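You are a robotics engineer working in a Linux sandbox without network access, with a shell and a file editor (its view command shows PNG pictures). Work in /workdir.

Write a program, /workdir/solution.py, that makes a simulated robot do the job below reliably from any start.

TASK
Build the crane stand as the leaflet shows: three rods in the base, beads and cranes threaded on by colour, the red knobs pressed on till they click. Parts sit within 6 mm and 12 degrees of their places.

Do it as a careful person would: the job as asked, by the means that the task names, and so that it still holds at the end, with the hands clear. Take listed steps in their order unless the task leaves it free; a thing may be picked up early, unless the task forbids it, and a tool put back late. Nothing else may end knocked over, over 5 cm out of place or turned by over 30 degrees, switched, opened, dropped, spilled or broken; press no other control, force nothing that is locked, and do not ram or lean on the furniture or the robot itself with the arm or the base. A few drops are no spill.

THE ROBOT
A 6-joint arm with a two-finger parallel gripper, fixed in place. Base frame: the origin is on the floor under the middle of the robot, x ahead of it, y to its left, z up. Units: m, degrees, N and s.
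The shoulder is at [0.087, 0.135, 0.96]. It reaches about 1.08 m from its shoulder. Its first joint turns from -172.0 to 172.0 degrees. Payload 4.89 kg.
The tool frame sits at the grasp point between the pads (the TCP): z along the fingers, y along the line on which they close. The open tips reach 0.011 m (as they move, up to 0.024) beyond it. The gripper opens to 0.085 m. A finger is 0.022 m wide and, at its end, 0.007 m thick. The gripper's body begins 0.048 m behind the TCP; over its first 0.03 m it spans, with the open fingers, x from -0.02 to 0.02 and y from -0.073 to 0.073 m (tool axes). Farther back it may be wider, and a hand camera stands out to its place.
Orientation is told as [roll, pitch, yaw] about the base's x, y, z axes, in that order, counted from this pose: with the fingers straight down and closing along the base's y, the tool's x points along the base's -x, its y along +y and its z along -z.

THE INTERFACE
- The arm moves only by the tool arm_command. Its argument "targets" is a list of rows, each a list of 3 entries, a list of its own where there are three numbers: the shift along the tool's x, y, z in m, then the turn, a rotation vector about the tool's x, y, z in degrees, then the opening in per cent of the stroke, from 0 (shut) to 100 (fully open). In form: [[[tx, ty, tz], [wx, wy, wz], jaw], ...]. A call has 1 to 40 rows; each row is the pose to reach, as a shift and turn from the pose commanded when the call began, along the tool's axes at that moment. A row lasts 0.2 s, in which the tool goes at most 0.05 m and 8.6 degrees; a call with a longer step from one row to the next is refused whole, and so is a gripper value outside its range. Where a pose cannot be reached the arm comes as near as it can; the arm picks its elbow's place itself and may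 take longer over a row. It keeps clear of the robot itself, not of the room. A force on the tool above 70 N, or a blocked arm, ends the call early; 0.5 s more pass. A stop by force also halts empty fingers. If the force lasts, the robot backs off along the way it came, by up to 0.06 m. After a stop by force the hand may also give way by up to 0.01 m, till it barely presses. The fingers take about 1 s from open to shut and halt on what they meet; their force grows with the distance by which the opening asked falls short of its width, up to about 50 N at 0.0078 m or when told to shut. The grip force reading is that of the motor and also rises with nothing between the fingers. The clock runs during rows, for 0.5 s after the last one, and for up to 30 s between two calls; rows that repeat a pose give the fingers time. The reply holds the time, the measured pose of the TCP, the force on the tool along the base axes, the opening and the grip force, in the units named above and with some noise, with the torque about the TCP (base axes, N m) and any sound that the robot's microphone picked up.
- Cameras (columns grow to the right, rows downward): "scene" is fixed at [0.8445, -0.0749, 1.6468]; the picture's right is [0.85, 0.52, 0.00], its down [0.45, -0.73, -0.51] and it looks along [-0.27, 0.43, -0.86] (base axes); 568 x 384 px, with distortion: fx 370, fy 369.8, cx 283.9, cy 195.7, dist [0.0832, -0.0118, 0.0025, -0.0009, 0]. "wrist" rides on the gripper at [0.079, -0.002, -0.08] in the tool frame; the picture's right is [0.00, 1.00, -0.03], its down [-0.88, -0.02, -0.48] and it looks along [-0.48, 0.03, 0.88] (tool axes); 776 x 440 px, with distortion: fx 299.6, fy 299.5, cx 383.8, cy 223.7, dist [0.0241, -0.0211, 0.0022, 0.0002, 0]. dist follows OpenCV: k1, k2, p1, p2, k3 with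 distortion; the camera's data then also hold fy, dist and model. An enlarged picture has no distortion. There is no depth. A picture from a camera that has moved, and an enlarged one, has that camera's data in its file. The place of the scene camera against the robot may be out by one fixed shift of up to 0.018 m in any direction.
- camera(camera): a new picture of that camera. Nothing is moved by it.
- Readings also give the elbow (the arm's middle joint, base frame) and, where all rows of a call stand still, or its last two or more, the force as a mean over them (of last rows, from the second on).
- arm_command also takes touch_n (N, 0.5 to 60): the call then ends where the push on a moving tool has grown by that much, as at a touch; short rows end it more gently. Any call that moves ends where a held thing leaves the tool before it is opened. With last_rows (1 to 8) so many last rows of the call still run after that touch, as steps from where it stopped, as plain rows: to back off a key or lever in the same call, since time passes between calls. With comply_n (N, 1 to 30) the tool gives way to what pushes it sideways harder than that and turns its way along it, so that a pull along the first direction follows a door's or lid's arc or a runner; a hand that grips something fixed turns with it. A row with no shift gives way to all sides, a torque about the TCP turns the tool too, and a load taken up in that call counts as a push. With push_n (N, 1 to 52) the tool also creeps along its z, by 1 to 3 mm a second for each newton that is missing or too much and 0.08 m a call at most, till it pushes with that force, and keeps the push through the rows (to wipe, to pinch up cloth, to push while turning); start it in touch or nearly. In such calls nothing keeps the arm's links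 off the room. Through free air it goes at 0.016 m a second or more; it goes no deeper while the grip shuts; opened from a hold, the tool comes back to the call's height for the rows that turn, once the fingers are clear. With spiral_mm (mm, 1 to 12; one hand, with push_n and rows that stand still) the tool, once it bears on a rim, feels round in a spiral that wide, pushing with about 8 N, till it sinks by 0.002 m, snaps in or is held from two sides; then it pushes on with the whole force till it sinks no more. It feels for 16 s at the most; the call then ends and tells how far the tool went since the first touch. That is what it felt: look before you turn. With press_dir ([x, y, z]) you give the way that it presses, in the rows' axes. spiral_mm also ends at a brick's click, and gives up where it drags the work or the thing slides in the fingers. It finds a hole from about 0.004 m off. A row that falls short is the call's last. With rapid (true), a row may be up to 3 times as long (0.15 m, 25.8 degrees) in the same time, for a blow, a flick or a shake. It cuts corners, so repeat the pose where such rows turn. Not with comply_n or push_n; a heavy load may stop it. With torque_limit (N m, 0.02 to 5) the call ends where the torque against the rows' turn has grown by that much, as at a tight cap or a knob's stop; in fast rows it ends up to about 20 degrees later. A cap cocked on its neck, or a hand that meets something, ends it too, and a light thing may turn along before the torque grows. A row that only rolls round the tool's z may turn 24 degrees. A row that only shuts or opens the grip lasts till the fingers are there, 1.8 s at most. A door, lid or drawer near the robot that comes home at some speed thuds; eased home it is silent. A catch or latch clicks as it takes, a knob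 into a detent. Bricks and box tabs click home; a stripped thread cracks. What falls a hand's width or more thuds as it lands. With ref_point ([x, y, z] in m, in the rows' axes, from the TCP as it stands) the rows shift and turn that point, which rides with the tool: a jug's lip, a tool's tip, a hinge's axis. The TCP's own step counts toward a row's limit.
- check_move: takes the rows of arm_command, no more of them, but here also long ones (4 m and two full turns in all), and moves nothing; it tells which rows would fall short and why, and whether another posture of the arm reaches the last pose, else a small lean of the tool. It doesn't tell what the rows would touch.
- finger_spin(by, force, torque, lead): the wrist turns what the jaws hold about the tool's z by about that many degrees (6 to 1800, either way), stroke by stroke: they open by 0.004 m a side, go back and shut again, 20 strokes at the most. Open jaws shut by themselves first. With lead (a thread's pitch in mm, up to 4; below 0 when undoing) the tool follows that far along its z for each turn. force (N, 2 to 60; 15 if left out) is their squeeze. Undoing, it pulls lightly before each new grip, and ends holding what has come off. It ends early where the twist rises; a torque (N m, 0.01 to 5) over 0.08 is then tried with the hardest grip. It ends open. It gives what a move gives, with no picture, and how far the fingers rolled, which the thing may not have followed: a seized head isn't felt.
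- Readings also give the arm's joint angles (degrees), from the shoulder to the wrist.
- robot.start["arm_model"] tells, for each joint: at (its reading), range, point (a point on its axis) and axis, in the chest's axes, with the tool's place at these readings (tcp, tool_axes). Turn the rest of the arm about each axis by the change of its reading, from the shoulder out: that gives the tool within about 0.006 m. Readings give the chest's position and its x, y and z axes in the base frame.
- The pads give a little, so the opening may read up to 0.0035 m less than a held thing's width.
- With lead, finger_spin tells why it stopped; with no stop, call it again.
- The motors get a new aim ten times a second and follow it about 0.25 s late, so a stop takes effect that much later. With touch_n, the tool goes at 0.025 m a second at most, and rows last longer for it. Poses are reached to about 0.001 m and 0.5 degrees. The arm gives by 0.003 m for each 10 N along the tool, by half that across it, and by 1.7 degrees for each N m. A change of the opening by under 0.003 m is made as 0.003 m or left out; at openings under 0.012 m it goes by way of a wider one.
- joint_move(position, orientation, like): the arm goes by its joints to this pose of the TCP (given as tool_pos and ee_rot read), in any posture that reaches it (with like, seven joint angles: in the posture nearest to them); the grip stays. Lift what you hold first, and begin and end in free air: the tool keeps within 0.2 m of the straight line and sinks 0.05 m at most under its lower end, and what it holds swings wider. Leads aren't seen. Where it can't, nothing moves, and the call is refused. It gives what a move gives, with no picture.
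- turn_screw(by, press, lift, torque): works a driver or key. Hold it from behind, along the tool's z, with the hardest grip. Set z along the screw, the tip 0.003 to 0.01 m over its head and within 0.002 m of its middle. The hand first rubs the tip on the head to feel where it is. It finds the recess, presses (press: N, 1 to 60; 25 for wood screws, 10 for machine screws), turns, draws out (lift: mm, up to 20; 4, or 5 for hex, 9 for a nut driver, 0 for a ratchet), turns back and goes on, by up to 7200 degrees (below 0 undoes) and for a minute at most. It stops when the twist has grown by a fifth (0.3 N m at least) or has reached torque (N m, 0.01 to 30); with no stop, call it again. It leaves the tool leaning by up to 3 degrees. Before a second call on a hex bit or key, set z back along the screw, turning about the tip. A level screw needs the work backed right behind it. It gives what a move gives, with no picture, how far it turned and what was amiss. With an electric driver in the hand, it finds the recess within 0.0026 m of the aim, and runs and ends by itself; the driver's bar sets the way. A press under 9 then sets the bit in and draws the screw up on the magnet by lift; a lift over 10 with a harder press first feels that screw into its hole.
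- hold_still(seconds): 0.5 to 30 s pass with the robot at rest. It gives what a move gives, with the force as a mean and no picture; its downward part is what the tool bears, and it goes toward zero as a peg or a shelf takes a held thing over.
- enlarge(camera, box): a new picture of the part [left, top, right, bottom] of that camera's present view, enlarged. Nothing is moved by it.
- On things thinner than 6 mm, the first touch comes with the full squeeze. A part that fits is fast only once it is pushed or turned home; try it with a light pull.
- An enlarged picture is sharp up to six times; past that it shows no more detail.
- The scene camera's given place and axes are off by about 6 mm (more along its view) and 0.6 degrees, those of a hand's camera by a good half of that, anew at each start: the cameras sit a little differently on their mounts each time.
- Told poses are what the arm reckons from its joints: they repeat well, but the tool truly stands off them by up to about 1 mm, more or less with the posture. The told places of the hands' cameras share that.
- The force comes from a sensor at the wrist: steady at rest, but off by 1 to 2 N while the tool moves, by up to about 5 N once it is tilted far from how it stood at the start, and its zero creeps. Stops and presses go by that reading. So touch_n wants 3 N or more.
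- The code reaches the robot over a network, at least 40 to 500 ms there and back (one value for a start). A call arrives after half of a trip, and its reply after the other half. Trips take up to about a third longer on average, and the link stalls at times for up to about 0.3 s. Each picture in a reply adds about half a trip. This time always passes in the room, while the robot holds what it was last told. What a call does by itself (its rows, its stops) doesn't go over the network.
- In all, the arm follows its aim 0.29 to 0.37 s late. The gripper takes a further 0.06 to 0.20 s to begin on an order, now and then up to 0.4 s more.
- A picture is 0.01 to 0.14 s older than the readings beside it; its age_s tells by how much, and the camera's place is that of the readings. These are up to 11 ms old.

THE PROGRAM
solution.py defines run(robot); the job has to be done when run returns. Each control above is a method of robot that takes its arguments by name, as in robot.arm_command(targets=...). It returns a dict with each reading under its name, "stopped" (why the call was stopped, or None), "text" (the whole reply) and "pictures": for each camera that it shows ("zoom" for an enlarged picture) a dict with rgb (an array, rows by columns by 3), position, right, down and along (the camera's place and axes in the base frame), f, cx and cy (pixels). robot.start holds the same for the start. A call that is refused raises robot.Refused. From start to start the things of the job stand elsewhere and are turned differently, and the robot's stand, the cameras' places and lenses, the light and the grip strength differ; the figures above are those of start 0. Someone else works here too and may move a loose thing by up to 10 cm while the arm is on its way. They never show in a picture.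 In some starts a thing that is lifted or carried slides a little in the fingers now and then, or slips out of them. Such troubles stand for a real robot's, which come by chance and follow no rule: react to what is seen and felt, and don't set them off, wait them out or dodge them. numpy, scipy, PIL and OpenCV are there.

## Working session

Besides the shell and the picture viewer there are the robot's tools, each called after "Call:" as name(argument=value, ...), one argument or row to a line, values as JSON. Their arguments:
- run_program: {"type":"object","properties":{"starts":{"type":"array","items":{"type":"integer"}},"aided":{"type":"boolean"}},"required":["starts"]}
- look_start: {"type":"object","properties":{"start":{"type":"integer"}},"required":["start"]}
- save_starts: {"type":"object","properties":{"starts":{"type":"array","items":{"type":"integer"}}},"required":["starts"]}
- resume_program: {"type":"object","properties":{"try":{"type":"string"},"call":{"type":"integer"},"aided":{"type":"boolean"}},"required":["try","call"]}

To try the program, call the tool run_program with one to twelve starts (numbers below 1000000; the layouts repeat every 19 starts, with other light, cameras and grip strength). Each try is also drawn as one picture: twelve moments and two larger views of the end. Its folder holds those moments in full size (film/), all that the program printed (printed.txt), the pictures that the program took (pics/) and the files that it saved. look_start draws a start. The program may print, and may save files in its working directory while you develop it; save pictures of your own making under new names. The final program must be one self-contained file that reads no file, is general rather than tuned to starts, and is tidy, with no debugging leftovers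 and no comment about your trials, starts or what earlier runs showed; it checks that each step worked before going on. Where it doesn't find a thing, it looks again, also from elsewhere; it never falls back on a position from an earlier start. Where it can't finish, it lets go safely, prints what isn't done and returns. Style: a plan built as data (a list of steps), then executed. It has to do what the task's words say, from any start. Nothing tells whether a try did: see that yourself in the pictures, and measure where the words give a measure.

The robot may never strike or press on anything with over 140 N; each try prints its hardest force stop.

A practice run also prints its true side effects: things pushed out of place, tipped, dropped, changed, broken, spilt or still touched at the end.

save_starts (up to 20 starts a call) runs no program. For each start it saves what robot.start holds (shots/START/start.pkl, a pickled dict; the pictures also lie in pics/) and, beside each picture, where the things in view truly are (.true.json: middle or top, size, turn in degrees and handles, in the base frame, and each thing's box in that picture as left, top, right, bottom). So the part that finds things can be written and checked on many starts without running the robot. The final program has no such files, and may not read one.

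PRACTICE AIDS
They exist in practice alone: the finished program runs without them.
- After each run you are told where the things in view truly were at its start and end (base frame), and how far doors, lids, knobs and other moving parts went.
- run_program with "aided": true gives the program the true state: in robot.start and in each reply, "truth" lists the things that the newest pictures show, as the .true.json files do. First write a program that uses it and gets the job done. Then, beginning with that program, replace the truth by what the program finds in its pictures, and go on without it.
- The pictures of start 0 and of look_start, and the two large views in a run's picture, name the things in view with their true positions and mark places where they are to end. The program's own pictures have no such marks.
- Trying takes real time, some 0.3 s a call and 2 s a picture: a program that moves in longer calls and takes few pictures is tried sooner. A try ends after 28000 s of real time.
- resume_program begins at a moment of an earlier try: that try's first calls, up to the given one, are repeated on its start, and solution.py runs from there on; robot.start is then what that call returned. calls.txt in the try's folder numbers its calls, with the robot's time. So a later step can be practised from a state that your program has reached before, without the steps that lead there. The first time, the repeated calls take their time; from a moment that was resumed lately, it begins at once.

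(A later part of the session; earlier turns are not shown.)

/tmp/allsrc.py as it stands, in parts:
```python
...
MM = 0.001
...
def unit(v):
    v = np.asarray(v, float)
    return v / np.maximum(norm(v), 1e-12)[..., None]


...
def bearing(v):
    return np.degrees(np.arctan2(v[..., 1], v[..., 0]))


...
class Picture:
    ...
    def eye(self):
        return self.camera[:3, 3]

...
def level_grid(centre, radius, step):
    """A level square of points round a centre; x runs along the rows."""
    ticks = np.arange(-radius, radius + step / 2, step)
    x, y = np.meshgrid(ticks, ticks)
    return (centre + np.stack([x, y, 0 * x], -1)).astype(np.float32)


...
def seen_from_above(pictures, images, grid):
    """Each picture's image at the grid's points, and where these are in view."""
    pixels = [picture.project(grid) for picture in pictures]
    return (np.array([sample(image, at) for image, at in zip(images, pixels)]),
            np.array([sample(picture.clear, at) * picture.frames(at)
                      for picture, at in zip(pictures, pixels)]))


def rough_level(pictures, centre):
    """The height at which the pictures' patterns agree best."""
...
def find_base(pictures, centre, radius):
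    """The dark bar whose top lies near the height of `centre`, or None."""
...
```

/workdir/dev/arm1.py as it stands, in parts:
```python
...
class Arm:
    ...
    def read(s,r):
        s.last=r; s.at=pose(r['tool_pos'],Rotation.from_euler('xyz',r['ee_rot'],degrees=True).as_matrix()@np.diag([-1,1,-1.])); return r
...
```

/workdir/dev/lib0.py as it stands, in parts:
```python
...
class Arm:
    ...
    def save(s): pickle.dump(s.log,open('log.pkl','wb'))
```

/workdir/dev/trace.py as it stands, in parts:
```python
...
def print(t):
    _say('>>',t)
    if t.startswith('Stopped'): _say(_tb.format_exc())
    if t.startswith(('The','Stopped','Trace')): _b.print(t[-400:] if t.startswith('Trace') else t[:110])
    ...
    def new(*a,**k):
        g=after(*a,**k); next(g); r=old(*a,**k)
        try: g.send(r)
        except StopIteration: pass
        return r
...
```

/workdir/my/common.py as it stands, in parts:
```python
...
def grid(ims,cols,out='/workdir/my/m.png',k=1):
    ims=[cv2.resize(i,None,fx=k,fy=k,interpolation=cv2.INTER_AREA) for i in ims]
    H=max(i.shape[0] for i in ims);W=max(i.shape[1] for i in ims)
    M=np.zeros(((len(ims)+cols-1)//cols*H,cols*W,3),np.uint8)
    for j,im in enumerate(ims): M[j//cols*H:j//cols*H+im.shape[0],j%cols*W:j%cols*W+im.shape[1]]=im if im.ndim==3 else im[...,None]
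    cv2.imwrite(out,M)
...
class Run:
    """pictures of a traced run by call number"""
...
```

View /workdir/runs/054_start2098/film.png

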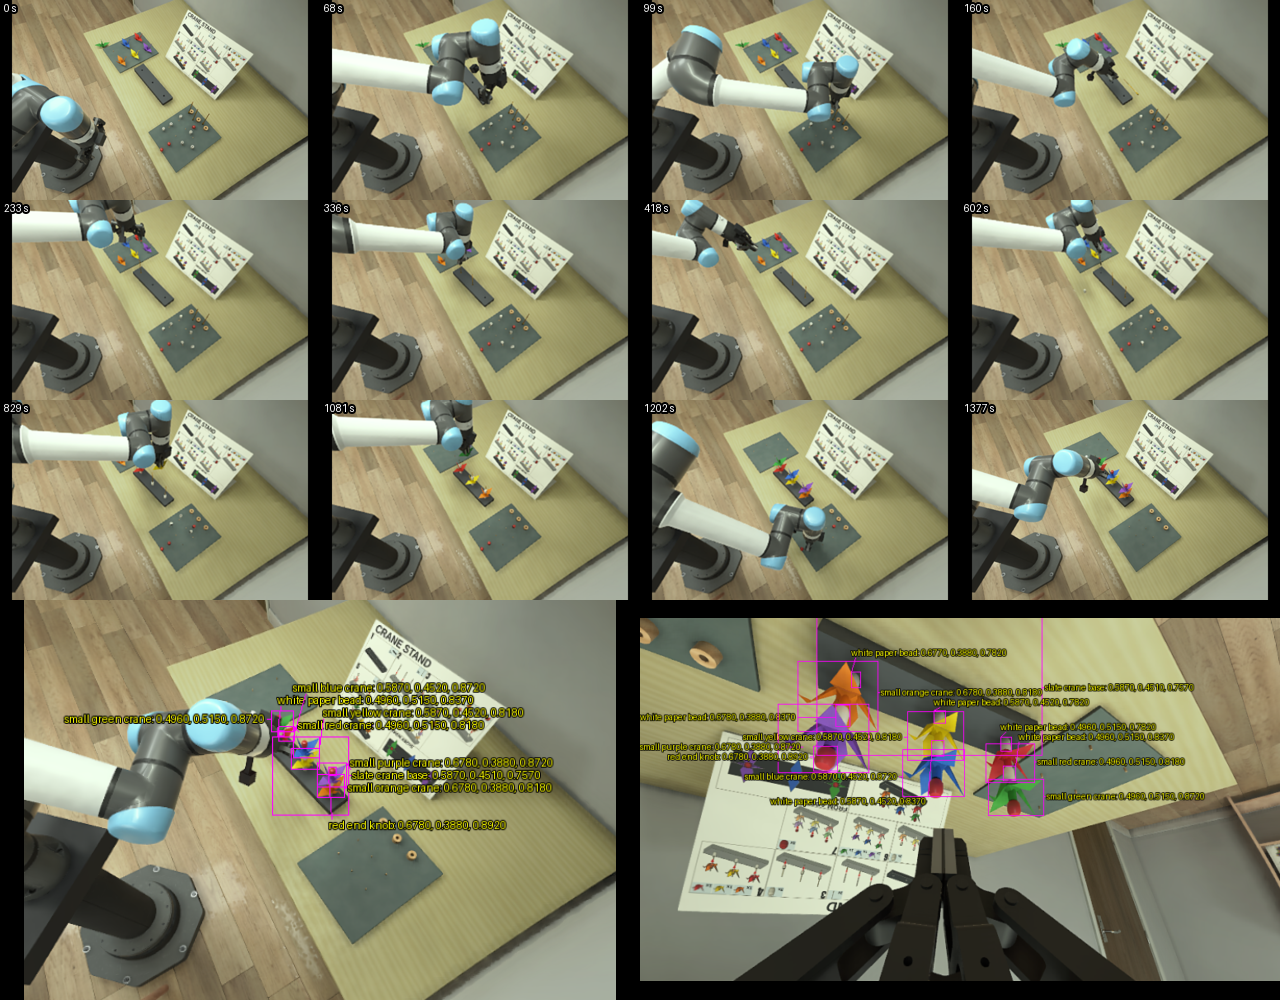

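```bash
cd /workdir && ./sum2.sh 054 | cut -c1-220 | head -70; grep -n "def find_base" -B2 -A60 src/*.py | cut -d- -f3- | head -150; sed -n 1,23p src/i_scout.py
```

```text
== 054_start2086 red yellow orange blue purple green snaps 3 strokes 0
[174 68s] set down red crane [618 575 748] lean 0 height 0
[174 68s] >> put the red crane (left): it cannot be brought there in this grip
== 054_start2095 red yellow purple green orange blue snaps 3 strokes 0
== 054_start2096 red yellow purple blue orange green snaps 3 strokes 0
[80 72s] >> put the rod (right): it is not where it was seen
== 054_start2097 red yellow purple blue orange green snaps 3 strokes 0
== 054_start2098 red yellow orange green blue purple snaps 3 strokes 0
[44 68s] >> put the rod (left): it slipped out of the fingers
[85 88s] >> put the rod (middle): it is not where it was seen
[168 113s] set down bead [441 373 753] lean 0 height -3
[227 177s] >> put the bead (left): the rod had come off
== 054_start2099 red yellow green blue orange purple snaps 3 strokes 1
== 054_start2100 red yellow orange green blue purple snaps 3 strokes 0
[311 112s] >> put the green crane (left): it is not where it was seen
== 054_start2101 red yellow blue purple orange green snaps 3 strokes 0
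== 054_start2102 red yellow purple blue orange green snaps 3 strokes 0
[263 123s] >> put the bead (middle): it slipped out of the fingers
[275 133s] >> put the bead (middle): it is not where it was seen
[291 143s] >> put the bead (middle): it slipped out of the fingers
== 054_start2103 red yellow purple green orange blue snaps 3 strokes 1
[231 92s] >> put the bead (left): it is not where it was seen
== 054_start2104 red yellow blue green orange purple snaps 3 strokes 0
[63 70s] >> put the rod (middle): it slipped out of the fingers
[141 98s] >> put the bead (middle): it slipped out of the fingers
== 054_start2105  snaps 0 strokes 0
[59 11s] >> Stopped: the base and the leaflet were not both found. Not done: everything.


src/d_survey.py:43:def find_base(pictures, centre, radius):
    """The dark bar whose top lies near the height of `centre`, or None."""
    step, shape = 4 * MM, Shape(base_mesh())
    grid = level_grid(centre, radius, step)
    values, seen = seen_from_above(pictures, [p.shade for p in pictures], grid)
    shade = ((values * seen).sum(0) / np.maximum(seen.sum(0), 1e-3)).astype(np.float32)
    patch = level_grid(np.zeros(3), 0.18, step)
    yaws, darkness = np.arange(0, 180, 4), []
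    for yaw in yaws:
        u, v = (patch @ heading(a) / MM for a in (yaw, yaw + 90))
        half_u, half_v = BASE_SIZE[0] / 2, BASE_SIZE[1] / 2
        inside = (abs(u) < half_u) & (abs(v) < half_v)
        sides = [(abs(v - sign * (half_v + 14)) < 8) & (abs(u) < half_u) for sign in (1, -1)]
        sides += [(abs(u - sign * (half_u + 20)) < 8) & (abs(v) < half_v) for sign in (1, -1)]
        steps = [cv2.filter2D(shade, -1, side / side.sum() - inside / inside.sum()) for side in sides]
        darkness.append(np.min(steps[:2], 0) + np.mean(steps, 0))
    matches, fits = [Match(shape, picture) for picture in pictures], []
    for at in peaks(np.max(darkness, 0), 0.06 / step, 0.1, 4):
        for rise in (-10 * MM, 0, 10 * MM):
            guess = pose(grid[at] + rise * UP) @ turn(UP, yaws[np.argmax(darkness, 0)[at]])
            fits.append(refine(matches, guess, 10 * MM, (0, 0, 3), (7, 5, 3, 2, 2), scale_sd=0.04))
    return max((fit for fit in fits if fit.score > 0.65 and abs(fit.scale - 1) < 0.12),
               key=lambda fit: fit.score, default=None)


def find_clearings(pictures, centre, things):
    """Spots on the table, among the things (points) but far from each, that look even."""
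    step = 3 * MM
    grid = level_grid(centre, 0.65, step)
    values, seen = seen_from_above(pictures, [p.shade for p in pictures], grid)
    shade = (values * seen).sum(0) / np.maximum(seen.sum(0), 1e-3)
    uneven = np.sqrt(np.abs(cv2.blur(shade ** 2, (21, 21)) - cv2.blur(shade, (21, 21)) ** 2))
    cells = np.clip((things - grid[0, 0])[:, :2] / step, 0, len(grid) - 1).astype(np.int32)
    free = np.ones(shade.shape, np.uint8)
    free[cells[:, 1], cells[:, 0]] = 0
    among = cv2.fillConvexPoly(np.zeros_like(free), cv2.convexHull(cells), 1)
    room = np.minimum(cv2.distanceTransform(free, cv2.DIST_L2, 5) * step, 0.12)
    return [grid[at] for at in peaks(among * room - 0.3 * uneven, 0.04 / step, 0, 12)]


def matched_points(pictures):
    """Points in space whose looks are the same in two of the pictures."""
    sift, cloud = cv2.SIFT_create(contrastThreshold=0.02), []
    marks = [sift.detectAndCompute(cv2.cvtColor(p.rgb, cv2.COLOR_RGB2GRAY), p.clear.astype(np.uint8))
             for p in pictures]
    for (a, (keys_a, looks_a)), (b, (keys_b, looks_b)) in itertools.combinations(zip(pictures, marks), 2):
        eyes = np.array([a.eye, b.eye])
        if min(len(keys_a), len(keys_b)) < 2 or norm(a.eye - b.eye) < 0.05:
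            continue
        for best, second in cv2.BFMatcher().knnMatch(looks_a, looks_b, k=2):
            if best.distance < 0.8 * second.distance:
                rays = np.array([a.rays(keys_a[best.queryIdx].pt), b.rays(keys_b[best.trainIdx].pt)])
                point = meet_rays(eyes, rays)
                if angle_between(point - eyes, rays).max() < 0.2 < 5 < angle_between(*rays):
                    cloud.append(point)
    return np.reshape(cloud, (-1, 3))


def leaning_plane(cloud, eye):
    """A frame (x right, y up, z toward the eye) on the steep plane with most of the points."""
    chance, best = np.random.default_rng(0), np.zeros(len(cloud), bool)

        bench.clearings = find_clearings(overview, centre, things)

src/i_scout.py:174:    def find_base_again(self, load=None):
        bench = self.bench
        middle = bench.base[:3, 3]
        views = [self.pilot.lookout(middle, 0.46, side, 66) for side in (-40, 0, 40)]
        pictures = self.pictures_from(views, middle, 0.55, load)
        fit = find_base(pictures, middle, 0.35) if len(pictures) > 1 else None
        if fit:
            bench.move_base(shifted(fit.place, (middle[2] - fit.place[2, 3]) * UP))
        return fit is not None

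    def fit_in_place(self, part, pictures, load=None):
        """The fit of a part that is thought to sit on a rod, turned any way."""
        def in_front(picture):
            return [(other.sort.shape, other.place) for other in self.bench.built
                    if other is not part and other.sort.kind != "rod" and other.middle[2] > part.middle[2]
                    ] + ([(load.sort.shape, picture.hand @ load.place)] if load else [])

        sort, frame = part.sort, pose(part.middle)
        rough, sharp = ([Match(sort.shape, p.coarse(part.middle, detail), sort.hue, in_front(p))
                         for p in pictures] for detail in (1.3, 3.5))
        spins, turn_sd = (range(0, 180, 12), (1, 1, 10)) if sort.kind == "crane" else ([0], 0)
        shift_sd = np.array([2, 2, 2 if len(pictures) > 1 else 0.02]) * MM
        fit = max((refine(rough, part.place @ turn(UP, spin), shift_sd, turn_sd, (7, 4, 2), frame)
                   for spin in spins), key=lambda fit: fit.evidence)
        ways = Part(sort, fit.place).lookalikes() if sort.kind == "crane" else [fit.place]
        fit = max((refine(sharp, way, shift_sd, turn_sd, (4, 3, 2), frame) for way in ways),
                  key=lambda fit: fit.evidence)
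        if fit.score < GOOD_FIT or norm((fit.place - part.place)[:3, 3]) > 6 * MM:
            return None
        part.place = pose(part.place[:3, 3]) @ turn(UP, bearing(fit.place[:3, 0]))
        return fit

    def view_posts(self, posts, sides, elevation, load=None):
        """For each of these posts, pictures from the nearer long side of the stand."""
        bench, shots = self.bench, []
        points = [bench.hole(post) + bench.mm(75) * UP for post in posts]
        middle = np.mean(points, 0)
        front = wrap(2 * (bearing(bench.base[:3, 1]) - bearing(self.arm.kinematics.hub - middle))) / 2
        for side in sides:
            view = self.pilot.lookout(middle, 0.28, np.clip(front, -65, 65) + side, elevation)
            if view is not None:
                self.pilot.go(view, load)
                shots.append([self.eye.take(point, 0.17) for point in points])
        return [[row[k] for row in shots] for k in range(len(posts))]

    def sees_in_place(self, part, pictures, load=None):
        if part.sort.kind != "rod":
            return self.fit_in_place(part, pictures, load) is not None
        tip = part.place @ pose(part.sort.length * UP)
        fit = measure_tip(tip, 30, pictures, np.array([5, 5, 0]) * MM)
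        return fit.score > FAIR_FIT

    def finds_on_post(self, part, post, views, load=None):
        """Whether a part is seen in its place: from these poses, else from the front."""
        close = self.pictures_from(views, focus(part), CLOSE_FIELD[part.sort.kind], load)
        front = (self.view_posts([post], sides, elevation, load)[0]
                 for sides, elevation in (((-20, 20), 45), ((40, -40), 30)))
        return any(self.sees_in_place(part, pictures, load) for pictures in itertools.chain([close], front))

    def sight_cranes(self, elevation):
        """For each crane on the stand, the turn that would make it face as the leaflet shows."""
# ---------------------------------------------------------------- looking round

KIT = {"rod": 3, "bead": 6, "knob": 3, "crane": 1, "ring": 3, "peg": 12}
CLOSE_FIELD = {"rod": 0.075, "bead": 0.065, "knob": 0.065, "crane": 0.125}


def look_over_table(arm, eye, scene, span, height):
    """Pictures along an arc round the place that the scene camera is aimed at, two more
    that look out over it, and that place."""
    hub, along = arm.kinematics.hub * (1, 1, 0), np.array(scene["along"])
    aimed_at = scene["position"] + along * (height - 0.45 - scene["position"][2]) / along[2]
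    ahead = bearing(aimed_at - hub)

    def picture(side, tilt, level):
        axes = hand_axes(ahead + side + 180, tilt)
        camera = hub + 0.5 * heading(ahead + side) + level * UP
        arm.fly(arm.kinematics.glide(arm.aim, pose(camera - axes @ eye.mount[:3, 3], axes), 0.03))
        return eye.take()

    return ([picture(side, 2, height) for side in range(-span, span + 1, 15)],
            [picture(side, -32, height - 0.05) for side in (16, 0)], hub + 0.72 * heading(ahead))
```

```bash
cd /workdir && python - <<'E'
from PIL import Image
d='runs/054_start2105/pics/'
n=['000_scene','008_wrist','011_wrist','013_wrist','015_wrist','018_wrist']
W=Image.new('RGB',(1552,1320))
for i,k in enumerate(n):
    W.paste(Image.open(d+k+'.png').convert('RGB'),((i%2)*776,(i//2)*440))
W.save('/tmp/m2105.png')
E
```

```text
(no output)
```

View /tmp/m2105.png

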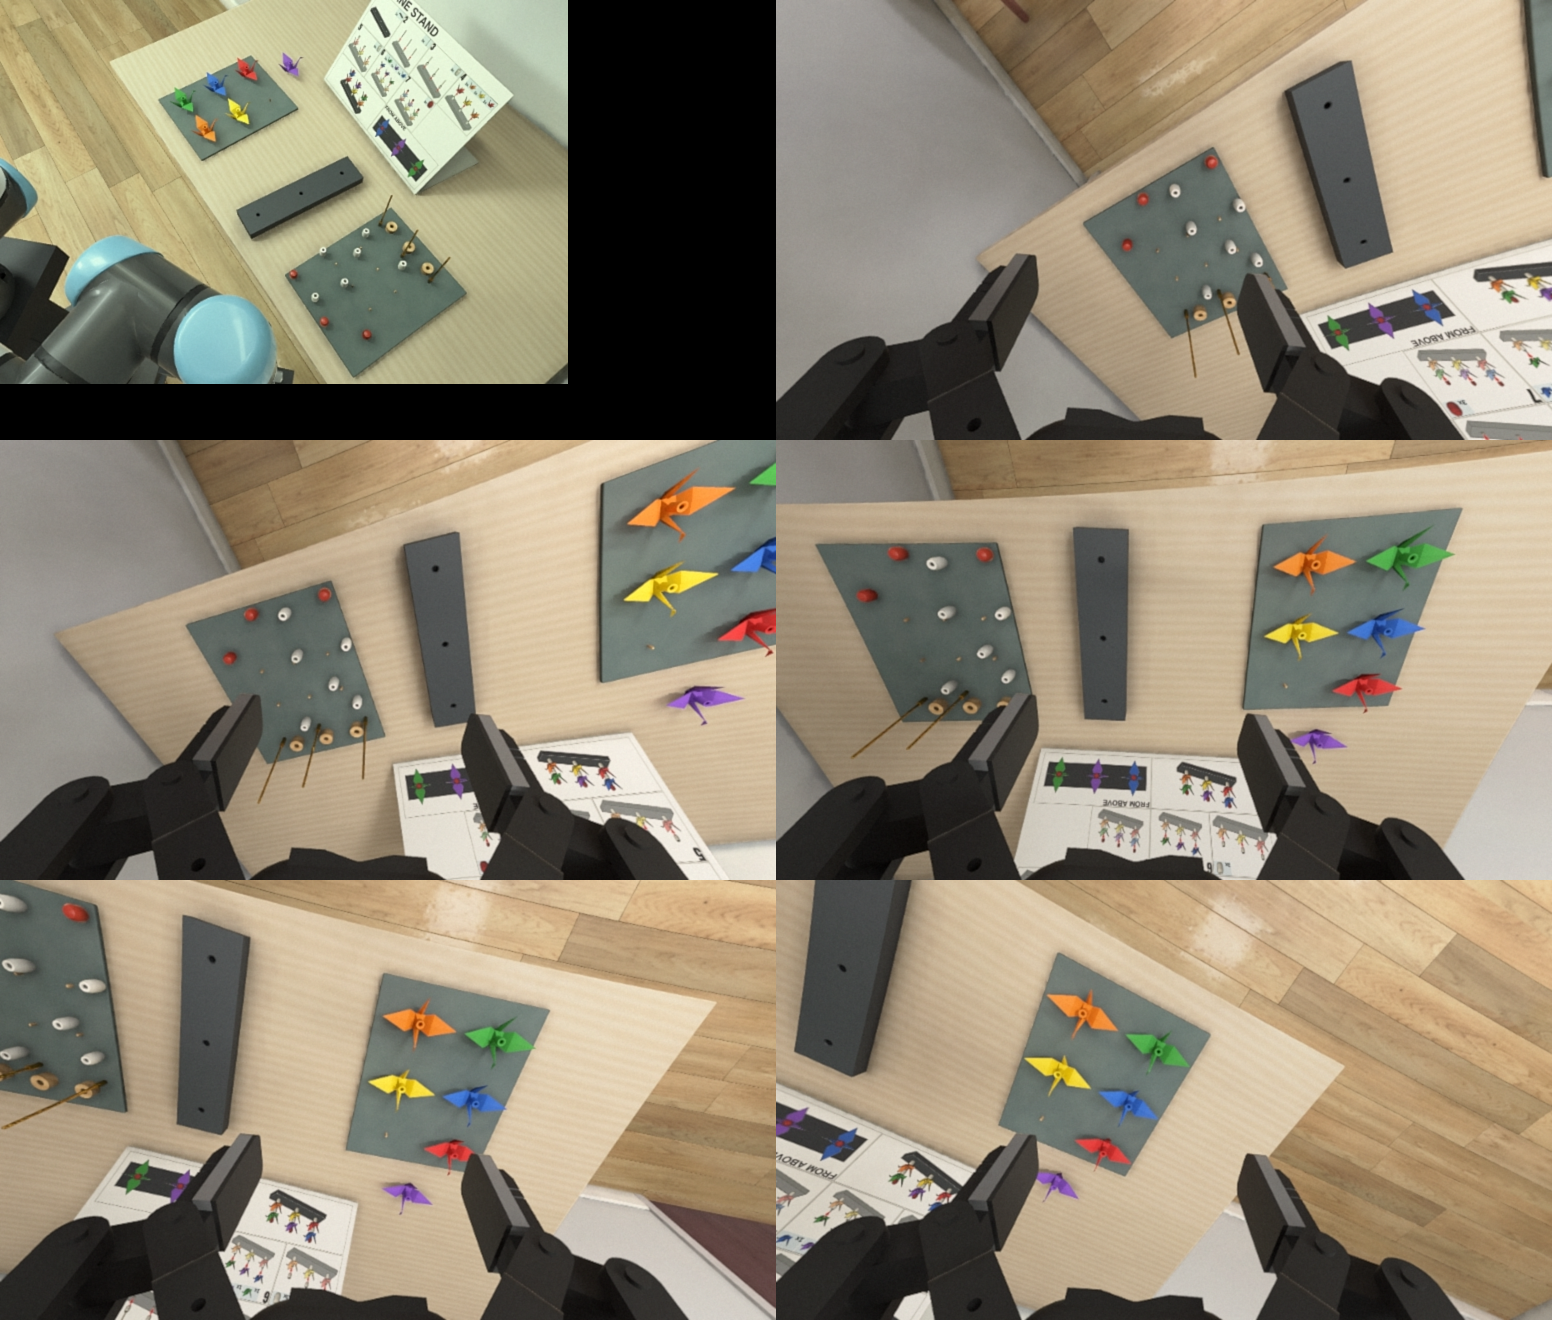

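```bash
cd /workdir && sed -n 1,42p src/d_survey.py; cat my/common.py; sed -n 144,230p src/f_arm.py; ls my
```

```text
# ---------------------------------------------------------------- table, base and leaflet

def level_grid(centre, radius, step):
    """A level square of points round a centre; x runs along the rows."""
    ticks = np.arange(-radius, radius + step / 2, step)
    x, y = np.meshgrid(ticks, ticks)
    return (centre + np.stack([x, y, 0 * x], -1)).astype(np.float32)


def peaks(votes, spacing, floor, count):
    """The indices of the highest local maxima of a map, best first."""
    votes, found = votes.copy(), []
    while len(found) < count and votes.max() > floor:
        row, column = np.unravel_index(np.argmax(votes), votes.shape)
        found.append((row, column))
        cv2.circle(votes, (int(column), int(row)), int(spacing), float(floor), -1)
    return found


def seen_from_above(pictures, images, grid):
    """Each picture's image at the grid's points, and where these are in view."""
    pixels = [picture.project(grid) for picture in pictures]
    return (np.array([sample(image, at) for image, at in zip(images, pixels)]),
            np.array([sample(picture.clear, at) * picture.frames(at)
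                      for picture, at in zip(pictures, pixels)]))


def rough_level(pictures, centre):
    """The height at which the pictures' patterns agree best."""
    patterns = [np.tanh(4 * (cv2.GaussianBlur(p.shade, (0, 0), 1.5)
                             - cv2.GaussianBlur(p.shade, (0, 0), 5))) for p in pictures]

    def agreement(height):
        values, seen = seen_from_above(pictures, patterns,
                                       level_grid(np.r_[centre[:2], height], 0.6, 6 * MM))
        own = ((values * seen) ** 2).sum(0)
        return np.sum((values * seen).sum(0) ** 2 - own) / (np.sum(own * (seen.sum(0) - 1)) + 1)

    best = max(pictures[0].eye[2] - np.arange(0.25, 0.7, 0.012), key=agreement)
    return max(best + np.arange(-9, 10, 3) * MM, key=agreement)


import glob,pickle,json,time,sys
_src=''.join(open(f).read() for f in sorted(glob.glob('/workdir/src/*.py')))
open('/tmp/allsrc.py','w').write(_src)
exec(compile(_src,'/tmp/allsrc.py','exec'))
np.set_printoptions(precision=2,suppress=True,linewidth=160)
def told(w): return pose(w['position'],Rotation.from_matrix(np.array([w['right'],w['down'],w['along']]).T).as_matrix())
def load(run):
    D=pickle.load(open(run+'/log.pkl','rb')); L=D['log'] if isinstance(D,dict) else D
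    L=[l for l in L if not l.get('scene')]
    for l in L:
        if 'at' not in l: l['at']=pose(l['p'],l['R'])
    Ms=np.array([inverse(l['at'])@told(l['pic']) for l in L])
    mount=pose(Ms[:,:3,3].mean(0),Rotation.from_matrix(Ms[:,:3,:3]).mean().as_matrix())
    return L,mount
def mk(l,mount,true):
    hand=told(l['pic'])@inverse(mount); return Picture(l['pic'],hand@true,hand,l['gap'])
def draw(m,place,im=None,col=(0,0,255),k=1):
    if im is None: im=cv2.resize(m.picture.rgb[:,:,::-1],None,fx=k,fy=k,interpolation=cv2.INTER_CUBIC)
    m.lay(place)
    for p,n,r in zip(m.pixels,m.normals,m.rim):
        cv2.circle(im,tuple(np.round(((p+.5)*k-.5)*16).astype(int)),12,col if r else (255,0,255),-1,cv2.LINE_AA,4)
    return im
def grid(ims,cols,out='/workdir/my/m.png',k=1):
    ims=[cv2.resize(i,None,fx=k,fy=k,interpolation=cv2.INTER_AREA) for i in ims]
    H=max(i.shape[0] for i in ims);W=max(i.shape[1] for i in ims)
    M=np.zeros(((len(ims)+cols-1)//cols*H,cols*W,3),np.uint8)
    for j,im in enumerate(ims): M[j//cols*H:j//cols*H+im.shape[0],j%cols*W:j%cols*W+im.shape[1]]=im if im.ndim==3 else im[...,None]
    cv2.imwrite(out,M)
def truth(n): return json.load(open(f'/workdir/shots/{n%19}/pics/000_scene.true.json'))['things']
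import os
def calibrated(run):
    L,mount=load(run); N={l['name']:l for l in L}
    f='/tmp/cal_'+run.strip('/').split('_')[-1]+'.pkl'
    if not os.path.exists(f):
        P=[Picture(N[n]['pic'],mount,np.eye(4),N[n]['gap'] if N[n]['gap']>0.002 else -0.0013) for n in(('pads_open','pads_shut') if 'pads_open' in N else ('open','f20'))]
        pl=fit_pads(*P).place
        pickle.dump((inverse(pl)@mount,colour_cast(P[0],pl)),open(f,'wb'))
    true,cast=pickle.load(open(f,'rb'))
    def mk(l):
        hand=told(l['pic'])@inverse(mount); return Picture(l['pic'],hand@true,hand,l['gap'],cast)
    return lambda *names:[mk(l) for l in L if l['name'] in names or (names[0].endswith('*') and l['name'].startswith(names[0][:-1]))]

class Run:
    """pictures of a traced run by call number"""
    def __init__(s,run):
        s.dir=run if '/' in run else glob.glob('/workdir/runs/'+run+'*')[0]
        s.start,s.L=pickle.load(open(s.dir+'/calls.pkl','rb'))
        files=[f for f in sorted(glob.glob(s.dir+'/pics/*.png'),key=lambda f:int(os.path.basename(f).split('_')[0])) if not os.path.basename(f).startswith('000_')]
        s.calls=[i+1 for i,(n,k,e) in enumerate(s.L) if e['pictures']]
        s.files=dict(zip(s.calls,files[-len(s.calls):])); s.state={}
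        class R: pass
        r=R(); r.start=s.start; arm=Arm(r); s.eye=Eye(r,arm); s.arm=arm
        for i,(n,k,e) in enumerate(s.L):
            if 'tool_pos' in e: arm.note(e)
            s.state[i+1]=(arm.at,arm.gap)
        Ms=np.array([inverse(s.state[c][0])@told(s.shot(c,False)) for c in s.calls if s.L[c-1][1].get('camera')!='scene'])
        s.told=pose(Ms[:,:3,3].mean(0),Rotation.from_matrix(Ms[:,:3,:3]).mean().as_matrix())
        if os.path.exists(s.dir+'/cal.pkl'):
            s.eye.mount,s.eye.cast=s.mount,s.cast=pickle.load(open(s.dir+'/cal.pkl','rb')); return
        first=[c for c in s.calls if s.L[c-1][0]=='camera'][0]
        cal=[c for c in s.calls if c<first][-2:]
        P=[Picture(s.shot(c),s.eye.told_mounts[0],pose(),s.state[c][1]) for c in cal]
        pl=fit_pads(*P).place; s.mount=inverse(pl)@s.eye.told_mounts[0]; s.cast=colour_cast(P[-1],pl)
        s.eye.mount,s.eye.cast=s.mount,s.cast
    def shot(s,c,rgb=True):
        d=dict(list(s.L[c-1][2]['pictures'].values())[0])
        if rgb: d['rgb']=cv2.imread(s.files[c])[:,:,::-1].copy()
        return d
    def __call__(s,*cs):
        out=[]
        for c in cs:
            d=s.shot(c); hand=told(d)@inverse(s.told); out.append(Picture(d,hand@s.mount,hand,s.state[c][1],s.cast))
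        return out
    def before(s,c,n): return [k for k in s.calls if k<=c][-n:]
    def show(s,cs,cols=3,k=.66):
        ims=[]
        for c in cs:
            im=cv2.imread(s.files[c]); cv2.putText(im,str(c),(5,25),0,.9,(255,0,255),2); ims.append(im)
        grid(ims,cols,k=k)
def mock(n):
    """pilot on the true layout n (leaflet placed as in a surveyed layout)"""
    S=pickle.load(open('/tmp/surv.pkl','rb')); st=pickle.load(open(f'/workdir/shots/{n}/start.pkl','rb'))
    class R: start=st
    arm=Arm(R); eye=Eye(R,arm); T=truth(n); tb=[t for t in T if 'base' in t['name']][0]
    base=pose([*tb['centre'][:2],tb['foot_top_z'][1]])@turn(UP,tb['yaw'])
    if base[:3,1]@base[:3,3]<0: base=base@turn(UP,180)
    b0,_,_,l0=S.get(n,S[0])
    if b0[:3,0]@l0[:3,0]<0: b0=b0@turn(UP,180)
    bench=Bench(base,tb['size'][0]/.3,l0 if n in S else base@inverse(b0)@l0)
    bench.extent=np.vstack([bench.extent]+[t['centre'] for t in T])
    return Pilot(arm,eye,bench),T
def build(bench,upto=6):
    for post in range(3):
        for nm in ['rod','bead','red crane','bead','blue crane','knob'][:upto]:
            s=bench.sorts[nm]; bench.stacks[post].append(Part(s,pose(bench.seat(s,post),bench.base[:3,:3])))
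def truth_of(n):
    d=f'/workdir/shots/{n}/pics/'; T=json.load(open(d+'000_scene.true.json'))['things']
    for t in json.load(open(d+'000_wrist.true.json'))['things']:
        if not any(t['name']==u['name'] and norm(np.subtract(t['centre'],u['centre']))<.004 for u in T): T.append(t)
    return T
def bench_of(R):
    """bench as surveyed in a traced run (cached)"""
    f='/tmp/bench_'+os.path.basename(R.dir)+'.pkl'
    if not os.path.exists(f):
        cs=[c for c in R.calls if R.L[c-1][0]=='camera'][:6]; P=R(*cs)
        centre=R.arm.kinematics.hub*(1,1,0)+0.72*unit((P[2].eye-R.arm.kinematics.hub)*(1,1,0))
        centre[2]=rough_level(P[:-1],centre)+11*MM; b=find_base(P[:-1],centre,0.45)
        exec(_src[_src.index('def leaning_plane'):_src.index('def find_leaflet')].replace('< 30','< 15'),globals())
        l=find_leaflet(P,b.place[2,3]-BASE_SIZE[2]*MM)
        pickle.dump((b.place@turn(UP,0 if b.place[:3,0]@l[:3,0]>0 else 180),b.scale,l),open(f,'wb'))
    return Bench(*pickle.load(open(f,'rb')))
def registers(R):
    """(call, centre) of the searches of a traced run"""
    import re
    f=R.dir+'/trace.txt'
    return [(int(m[1]),np.array(m[2].split(),float)) for m in re.finditer(r'\[(\d+) \d+s\] register \[(.*?)\]',open(f).read())]

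def hand_cases(kind):
    for c in pickle.load(open('/tmp/hand.pkl','rb')):
        if c['name'].split()[-1]==kind:
            c['P']=[Picture(dict(d,rgb=cv2.imread(f)[:,:,::-1].copy()),cam,pose(),gap,cast) for f,d,cam,gap,cast in c['pics']]
            w=c['name'].split(); c['sort']=Sort(w[-1],c['scale'],w[0] if len(w)>1 else None); yield c

def fallen_sets(pattern='019_*'):
    import re
    for d in sorted(glob.glob('/workdir/runs/'+pattern)):
        R=Run(d); bench=bench_of(R)
        for m in re.finditer(r'\[(\d+) \d+s\] register \[(.*?)\]',open(d+'/trace.txt').read()):
            if ',' in m[2]: yield os.path.basename(d),bench,R(*R.before(int(m[1]),3)),np.array(eval(m[2]))
        if '018_' in d: yield os.path.basename(d),bench,R(*R.calls[-3:]),bench.on_mat(bench.base[:3,3])

def restore(run,call=10**9):
    """pilot in the state that a traced run had at (or last before) a call"""
    d=glob.glob('/workdir/runs/'+run)[0]; S=pickle.load(open(d+'/states.pkl','rb')); st=pickle.load(open(d+'/calls.pkl','rb'))[0]
    base,scale,leaflet,loose,stacks,clear,extent,mount,aim,gap=S[max(k for k in S if k<=call)]
    class R: start=st
    arm=Arm(R); eye=Eye(R,arm); eye.mount=mount; arm.aim=arm.at=aim; arm.gap=gap; B=Bench(base,scale,leaflet)
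    f=lambda ps:[Part(B.sorts[n],p,s) for n,p,s in ps]
    B.loose,B.stacks,B.clearings,B.extent=f(loose),[f(x) for x in stacks],clear,extent
    return Pilot(arm,eye,B)


class Eye:
    """The wrist camera. Its true place on the hand is found from the look of the pads."""

    def __init__(self, robot, arm):
        self.robot, self.arm, self.lens = robot, arm, robot.start["pictures"]["wrist"]
        self.told_mounts = [inverse(arm.at) @ self.told(self.lens)]
        self.mount, self.cast = self.told_mounts[0], np.ones(3)
        self.size = np.array(self.lens["rgb"].shape[1::-1])

    @staticmethod
    def told(shot):
        axes = np.array([shot["right"], shot["down"], shot["along"]]).T
        return pose(shot["position"], Rotation.from_matrix(axes).as_matrix())

    def pixel(self, hand, point):
        """Where a point appears in the whole picture, and its depth."""
        p = apply(inverse(hand @ self.mount), point)
        return self.lens["f"] * p[:2] / max(p[2], 1e-3) + (self.lens["cx"], self.lens["cy"]), p[2]

    def sees(self, hand, gap, point):
        pixel = self.pixel(hand, point)[0]
        around = apply(inverse(hand), point) + 3 * MM * np.vstack([np.eye(3), -np.eye(3)])
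        return (((pixel > 25) & (pixel < self.size - 25)).all()
                and not finger_shape(round(gap, 3)).hides(self.mount[:3, 3], around).any())

    def shoot(self, point, field):
        if point is None:
            return self.arm.listen(self.robot.camera(camera="wrist"))["pictures"]["wrist"]
        pixel, depth = self.pixel(self.arm.at, point)
        half = self.size / 2 * np.clip(field * self.lens["f"] / depth / self.size[1], 1 / 6, 0.9)
        middle = np.clip(pixel, half, self.size - half)
        box = [int(v) for v in (*(middle - half), *(middle + half))]
        return self.arm.listen(self.robot.enlarge(camera="wrist", box=box))["pictures"]["zoom"]

    def take(self, point=None, field=None):
        """The whole view, or one that is `field` metres high round a point."""
        shot = self.shoot(point, field)
        self.told_mounts.append(inverse(self.arm.at) @ self.told(shot))
        mean = np.mean(self.told_mounts, 0)
        hand = self.told(shot) @ inverse(pose(mean[:3, 3], Rotation.from_matrix(mean[:3, :3]).as_matrix()))
        return Picture(shot, hand @ self.mount, hand, self.arm.gap, self.cast)

    def calibrate(self):
        """Whether the pads were seen well enough."""
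        pictures = []
        for gap, field in ((0.02, 0.05), (WIDE_OPEN, 0.085)):
            self.arm.set_gap(gap)
            shot = self.shoot(apply(self.arm.at, (0.011, 0, finger_reach(gap) - 0.019)), field)
            pictures.append(Picture(shot, self.told_mounts[0], pose(), self.arm.gap))
        pads = fit_pads(*pictures)
        if pads.score > GOOD_FIT:
            self.mount = inverse(pads.place) @ self.told_mounts[0]
            self.cast = colour_cast(pictures[-1], pads.place)
        return pads.score > GOOD_FIT


b86.py
calls.py
common.py
d69.py
e.py
e1.py
e2.py
e3.py
e4.py
ed.py
gw.py
hues.py
hues2.py
kn.py
m.png
m2.png
mk_hand.py
mk_pads.py
mkresume.py
mont.py
replay.py
scenes0.png
scenes12.png
scenes18.png
scenes6.png
show.py
t1.py
t2.py
t2045.py
t3.py
t4.py
t5.py
t6.py
t_base.py
t_chart.py
t_col.py
t_col2.py
t_col3.py
t_cr.py
t_fall.py
t_far.py
t_foot.py
t_hand.py
t_hand2.py
t_knob.py
t_knob2.py
t_knob3.py
t_leaf.py
t_low.py
t_meas.py
t_miss.py
t_ov.py
t_pads.py
t_pads2.py
t_pads3.py
t_parts.py
t_plan.py
t_reg.py
t_roll.py
t_roll2.py
t_shape.py
t_shove.py
t_shove2.py
t_sift.py
t_slips.py
tri1.py
```

```bash
cd /workdir && cat > my/b2105.py <<'E'
exec(open('/workdir/my/common.py').read())
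R=Run('054_start2105')
cs=[c for c in R.calls if R.L[c-1][0]=='camera']
import matplotlib; matplotlib.use('Agg')
for sel in (cs[:5],cs[7:14],cs[16:25]):
    P=R(*sel); hub=R.arm.kinematics.hub
    centre=hub*(1,1,0)+0.72*unit((P[len(P)//2].eye-hub)*(1,1,0))
    print('level',rough_level(P,centre),'eye',P[0].eye[2])
    patterns=[np.tanh(4*(cv2.GaussianBlur(p.shade,(0,0),1.5)-cv2.GaussianBlur(p.shade,(0,0),5))) for p in P]
    def agreement(height):
        values,seen=seen_from_above(P,patterns,level_grid(np.r_[centre[:2],height],0.6,6*MM))
        own=((values*seen)**2).sum(0)
        return np.sum((values*seen).sum(0)**2-own)/(np.sum(own*(seen.sum(0)-1))+1)
    print([(round(h,3),round(float(agreement(h)),2)) for h in np.arange(.68,.82,.012).tolist()])
    centre[2]=rough_level(P,centre)+11*MM
    _r=refine
    def refine(*a,**k):
        f=_r(*a,**k); print('  ',a[1][:3,3]*1000,round(bearing(a[1][:3,0])),'->',f.place[:3,3]*1000,round(bearing(f.place[:3,0]),1),round(f.score,3),round(f.scale,3)); return f
    find_base(P,centre,0.45); refine=_r
E
sed -i '/matplotlib/d' my/b2105.py; python my/b2105.py; grep -h "\] base" runs/05[14]_*/trace.txt runs/04[03]_*/trace.txt | cut -c1-100 | head -50
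```

```text
level 0.7514915073109255 eye 1.1904915073109257
[(0.68, 0.12), (0.692, 0.14), (0.704, 0.18), (0.716, 0.24), (0.728, 0.37), (0.74, 0.48), (0.752, 0.53), (0.764, 0.48), (0.776, 0.38), (0.788, 0.28), (0.8, 0.21), (0.812, 0.15)]
   [1047.36  749.47  752.49] 140 -> [1042.89  752.87  755.84] 140.0 0.352 1.019
   [1047.36  749.47  762.49] 140 -> [1040.64  747.22  760.09] 140.2 0.345 1.019
   [1047.36  749.47  772.49] 140 -> [1044.02  748.31  769.56] 138.9 0.279 1.009
   [999.36 789.47 752.49] 136 -> [1005.29  787.82  752.67] 138.3 0.285 0.981
   [999.36 789.47 762.49] 136 -> [1004.21  784.5   760.32] 135.2 0.288 0.995
   [999.36 789.47 772.49] 136 -> [996.36 793.7  769.98] 129.2 0.244 0.99
   [811.36 581.47 752.49] 132 -> [807.25 568.87 770.96] 129.5 0.571 0.984
   [811.36 581.47 762.49] 132 -> [806.76 568.42 771.65] 129.5 0.57 0.983
   [811.36 581.47 772.49] 132 -> [807.12 572.12 769.74] 129.5 0.567 0.997
   [875.36 505.47 752.49] 128 -> [868.54 491.68 772.12] 129.3 0.557 0.973
   [875.36 505.47 762.49] 128 -> [867.04 490.74 773.71] 129.3 0.557 0.969
   [875.36 505.47 772.49] 128 -> [867.05 503.97 769.07] 129.1 0.546 0.891
level 0.7508877871755798 eye 1.24988778717558
[(0.68, 0.04), (0.692, 0.06), (0.704, 0.11), (0.716, 0.18), (0.728, 0.3), (0.74, 0.4), (0.752, 0.44), (0.764, 0.39), (0.776, 0.3), (0.788, 0.23), (0.8, 0.16), (0.812, 0.11)]
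   [884.04 496.79 751.89] 132 -> [882.48 486.42 763.85] 129.7 0.473 0.979
   [884.04 496.79 761.89] 132 -> [882.24 486.35 764.12] 129.7 0.471 0.979
   [884.04 496.79 771.89] 132 -> [880.1  484.82 767.26] 130.0 0.475 0.973
   [632.04 360.79 751.89] 40 -> [629.49 363.09 760.15] 40.3 0.933 0.999
   [632.04 360.79 761.89] 40 -> [629.48 363.09 760.16] 40.3 0.933 0.999
   [632.04 360.79 771.89] 40 -> [629.48 363.09 760.16] 40.3 0.932 0.999
   [808.04 584.79 751.89] 132 -> [808.46 580.82 760.97] 129.4 0.466 0.989
   [808.04 584.79 761.89] 132 -> [807.46 580.14 762.13] 129.4 0.472 0.986
   [808.04 584.79 771.89] 132 -> [805.38 577.24 769.46] 129.5 0.47 1.028
   [1104.04  856.79  751.89] 68 -> [1108.07  851.69  749.84] 67.5 0.303 1.004
   [1104.04  856.79  761.89] 68 -> [1105.33  854.51  759.26] 67.1 0.276 1.001
   [1104.04  856.79  771.89] 68 -> [1103.11  858.36  771.34] 66.4 0.26 0.997
level 0.7543841506154576 eye 1.1603841506154577
[(0.68, 0.04), (0.692, 0.05), (0.704, 0.08), (0.716, 0.14), (0.728, 0.27), (0.74, 0.36), (0.752, 0.39), (0.764, 0.33), (0.776, 0.2), (0.788, 0.13), (0.8, 0.08), (0.812, 0.05)]
   [980.32 715.64 755.38] 136 -> [979.33 718.29 759.21] 136.5 0.271 0.997
   [980.32 715.64 765.38] 136 -> [981.07 716.09 765.43] 140.2 0.295 0.988
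   [980.32 715.64 775.38] 136 -> [982.62 711.1  770.42] 136.1 0.293 0.991
   [1012.32  663.64  755.38] 124 -> [1011.12  662.32  756.73] 125.8 0.333 1.01
   [1012.32  663.64  765.38] 124 -> [1009.96  660.77  758.35] 125.3 0.331 1.007
   [1012.32  663.64  775.38] 124 -> [1015.7   663.26  779.69] 125.9 0.354 0.994
   [808.32 583.64 755.38] 132 -> [809.06 573.95 767.17] 129.4 0.564 1.003
   [808.32 583.64 765.38] 132 -> [806.61 573.74 769.01] 129.3 0.56 1.001
   [808.32 583.64 775.38] 132 -> [801.7  568.52 775.56] 129.6 0.553 0.989
   [884.32 499.64 755.38] 132 -> [884.8  493.63 760.77] 129.3 0.524 1.025
   [884.32 499.64 765.38] 132 -> [883.01 492.12 762.92] 129.3 0.519 1.024
   [884.32 499.64 775.38] 132 -> [882.47 492.35 769.22] 132.2 0.434 1.025
[19 4s] base score 0.87/0.75 at [548.41 462.78 764.8 ] lean 0.0 yaw 159.5 1.0348447171123916
[19 4s] base score 0.99/0.97 at [567.98 376.29 762.21] lean 0.0 yaw 128.5 1.0303384970524294
[19 4s] base score 0.99/0.98 at [595.03 422.48 774.64] lean 0.0 yaw 62.8 0.9820578763994003
[19 4s] base score 0.98/0.97 at [593.6  497.48 761.18] lean 0.0 yaw 139.4 1.0021729462096218
[19 4s] base score 0.96/0.93 at [239.89 644.44 776.99] lean 0.0 yaw 54.2 1.0244500502260039
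[19 4s] base score 0.86/0.71 at [540.2  422.79 758.49] lean 0.0 yaw 105.9 1.0311745628793467
[19 5s] base score 0.98/0.96 at [615.04 485.39 773.43] lean 0.0 yaw 156.9 1.0399888022082622
[19 5s] base score 0.97/0.88 at [522.87 347.58 759.25] lean 0.0 yaw 44.8 1.0175880119141258
[19 4s] base score 0.99/0.98 at [585.51 467.97 769.03] lean 0.0 yaw 141.1 0.9905453157078176
[19 4s] base score 0.94/0.88 at [643.99 416.92 757.01] lean 0.0 yaw 11.1 1.0248532754214859
[19 5s] base score 0.98/0.96 at [632.95 501.23 761.  ] lean 0.0 yaw 104.4 0.9840138564086739
[19 4s] base score 0.90/0.82 at [619.39 525.21 758.34] lean 0.0 yaw 28.3 0.9839059469683453
[19 4s] base score 0.93/0.77 at [629.29 364.1  761.57] lean 0.0 yaw 40.3 0.9993674248396899
[19 4s] base score 0.92/0.79 at [540.6  423.1  759.29] lean 0.0 yaw 105.9 1.0299170409032683
[19 4s] base score 0.98/0.96 at [615.27 485.72 773.09] lean 0.0 yaw 157.0 1.0381697354072237
[19 4s] base score 0.99/0.98 at [520.74 343.47 763.16] lean 0.0 yaw 44.6 1.0102917666642448
[19 4s] base score 0.98/0.97 at [582.39 466.42 769.15] lean 0.0 yaw 141.2 0.9838682808462699
[104 90s] base score 0.97/0.94 at [586.85 451.53 769.31] lean 0.0 yaw 145.2 0.9875445908289882
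[154 113s] base score 0.98/0.98 at [586.9  451.45 769.51] lean 0.0 yaw 145.2 0.9866112914715193
[19 4s] base score 0.95/0.85 at [645.1  416.93 756.44] lean 0.0 yaw 11.1 1.0276667845864444
[19 4s] base score 0.97/0.95 at [633.61 501.11 761.75] lean 0.0 yaw 104.4 0.9828042748843214
[19 4s] base score 0.93/0.78 at [618.97 525.16 759.82] lean 0.0 yaw 28.4 0.9830938398243266
[19 4s] base score 0.92/0.68 at [594.66 425.9  774.53] lean 0.0 yaw 94.8 1.0462460736973012
[19 4s] base score 0.91/0.78 at [567.75 339.37 770.14] lean 0.0 yaw 23.5 0.997711749299095
[19 4s] base score 0.97/0.95 at [658.61 362.7  773.25] lean 0.0 yaw 106.9 0.9981413477829817
[19 4s] base None None
[37 6s] base None None
[59 11s] base None None
[19 4s] base score 0.97/0.95 at [596.81 499.38 759.13] lean 0.0 yaw 139.4 1.00933240321391
[19 3s] base score 0.94/0.81 at [241.39 647.45 775.53] lean 0.0 yaw 54.3 1.027444005145448
[416 135s] base score 0.74/0.67 at [241.55 647.08 778.23] lean 0.0 yaw 54.4 1.02201521947894
[426 136s] base score 0.74/0.67 at [241.33 647.08 778.3 ] lean 0.0 yaw 54.4 1.02286113809784
[438 137s] base score 0.73/0.67 at [241.45 647.11 778.29] lean 0.0 yaw 54.4 1.023140242278338
[450 139s] base score 0.75/0.69 at [241.44 646.8  778.63] lean 0.0 yaw 54.3 1.0221598536868843
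[462 140s] base score 0.75/0.67 at [241.31 646.9  778.49] lean 0.0 yaw 54.3 1.021612398817232
[19 4s] base score 0.95/0.87 at [539.29 420.51 762.77] lean 0.0 yaw 105.9 1.0238036036011726
[19 4s] base score 0.98/0.95 at [614.85 484.28 773.66] lean 0.0 yaw 156.9 1.0384107696526657
[19 4s] base score 0.97/0.95 at [521.08 346.47 761.75] lean 0.0 yaw 44.8 1.015533306127466
[19 4s] base score 0.97/0.92 at [582.3  467.68 768.73] lean 0.0 yaw 141.0 0.9882054149532797
[19 4s] base score 0.96/0.87 at [644.88 417.45 756.73] lean 0.0 yaw 11.2 1.0272693362785634
[19 4s] base score 0.91/0.86 at [632.85 501.72 760.46] lean 0.0 yaw 104.4 0.9813753043499053
[19 4s] base score 0.85/0.76 at [614.77 522.85 761.44] lean 0.0 yaw 28.3 0.9759864304615116
[19 4s] base score 0.92/0.75 at [595.37 425.07 776.64] lean 0.0 yaw 94.8 1.044027151235276
[19 4s] base score 0.95/0.86 at [570.01 341.93 767.47] lean 0.0 yaw 23.6 1.0044819217069774
[19 4s] base score 0.93/0.77 at [658.89 360.69 778.18] lean 0.0 yaw 106.9 0.9886341759709529
[447 191s] base score 0.72/0.60 at [661.4  363.01 773.51] lean 0.0 yaw 106.9 1.0006916872266567
[457 193s] base score 0.73/0.61 at [661.69 363.09 773.  ] lean 0.0 yaw 106.9 1.0019877184468318
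[19 4s] base score 0.97/0.89 at [630.42 365.33 760.69] lean 0.0 yaw 40.4 1.0031491284281553
[19 4s] base score 0.95/0.85 at [597.51 527.83 760.15] lean 0.0 yaw 48.7 0.9774567674188751
[19 4s] base score 0.97/0.91 at [551.86 464.37 761.34] lean 0.0 yaw 159.5 1.0422050315995002
```

```bash
cd /workdir && cat > my/b2105b.py <<'E'
exec(open('/workdir/my/common.py').read())
ims=[]
for run in ('054_start2105','054_start2086'):
    R=Run(run)
    cs=[c for c in R.calls if R.L[c-1][0]=='camera']
    P=R(*cs[:5]); hub=R.arm.kinematics.hub
    centre=hub*(1,1,0)+0.72*unit((P[len(P)//2].eye-hub)*(1,1,0))
    centre[2]=rough_level(P,centre)+11*MM
    g=level_grid(centre,.45,4*MM)
    values,seen=seen_from_above(P,[p.shade for p in P],g)
    shade=((values*seen).sum(0)/np.maximum(seen.sum(0),1e-3)).astype(np.float32)
    _p=peaks
    def peaks(v,s,f,c):
        r=_p(v,s,f,10); print([((g[a][:2]*1000).round().tolist(),round(float(v[a]),2)) for a in r]); ims.append(np.clip(v*60,0,255).astype(np.uint8)); return r[:c]
    print(shade.min(),shade.max()); ims.append(np.clip(shade/shade.max()*255,0,255).astype(np.uint8))
    find_base(P,centre,.45); peaks=_p
grid(ims,2,k=2)
E
python my/b2105b.py; grep -n "self.shade" src/*.py
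```

```text
-1.4511535 0.43696392
[([1047.0, 749.0], 1.57), ([999.0, 789.0], 1.2), ([811.0, 581.0], 1.15), ([875.0, 505.0], 1.13), ([627.0, 361.0], 1.11), ([947.0, 829.0], 0.79), ([1083.0, 697.0], 0.78), ([675.0, 401.0], 0.76), ([771.0, 629.0], 0.74), ([915.0, 457.0], 0.7)]
-1.818806 0.4259592
[([627.0, 363.0], 1.43), ([879.0, 507.0], 1.27), ([823.0, 571.0], 1.19), ([679.0, 407.0], 0.94), ([783.0, 619.0], 0.92), ([919.0, 459.0], 0.78), ([579.0, 323.0], 0.75), ([1091.0, 835.0], 0.67), ([747.0, 479.0], 0.66), ([807.0, 467.0], 0.54)]
src/c_vision.py:89:        return ramp(cv2.morphologyEx(self.shade, cv2.MORPH_BLACKHAT, disc), 0.05, 0.5)
```

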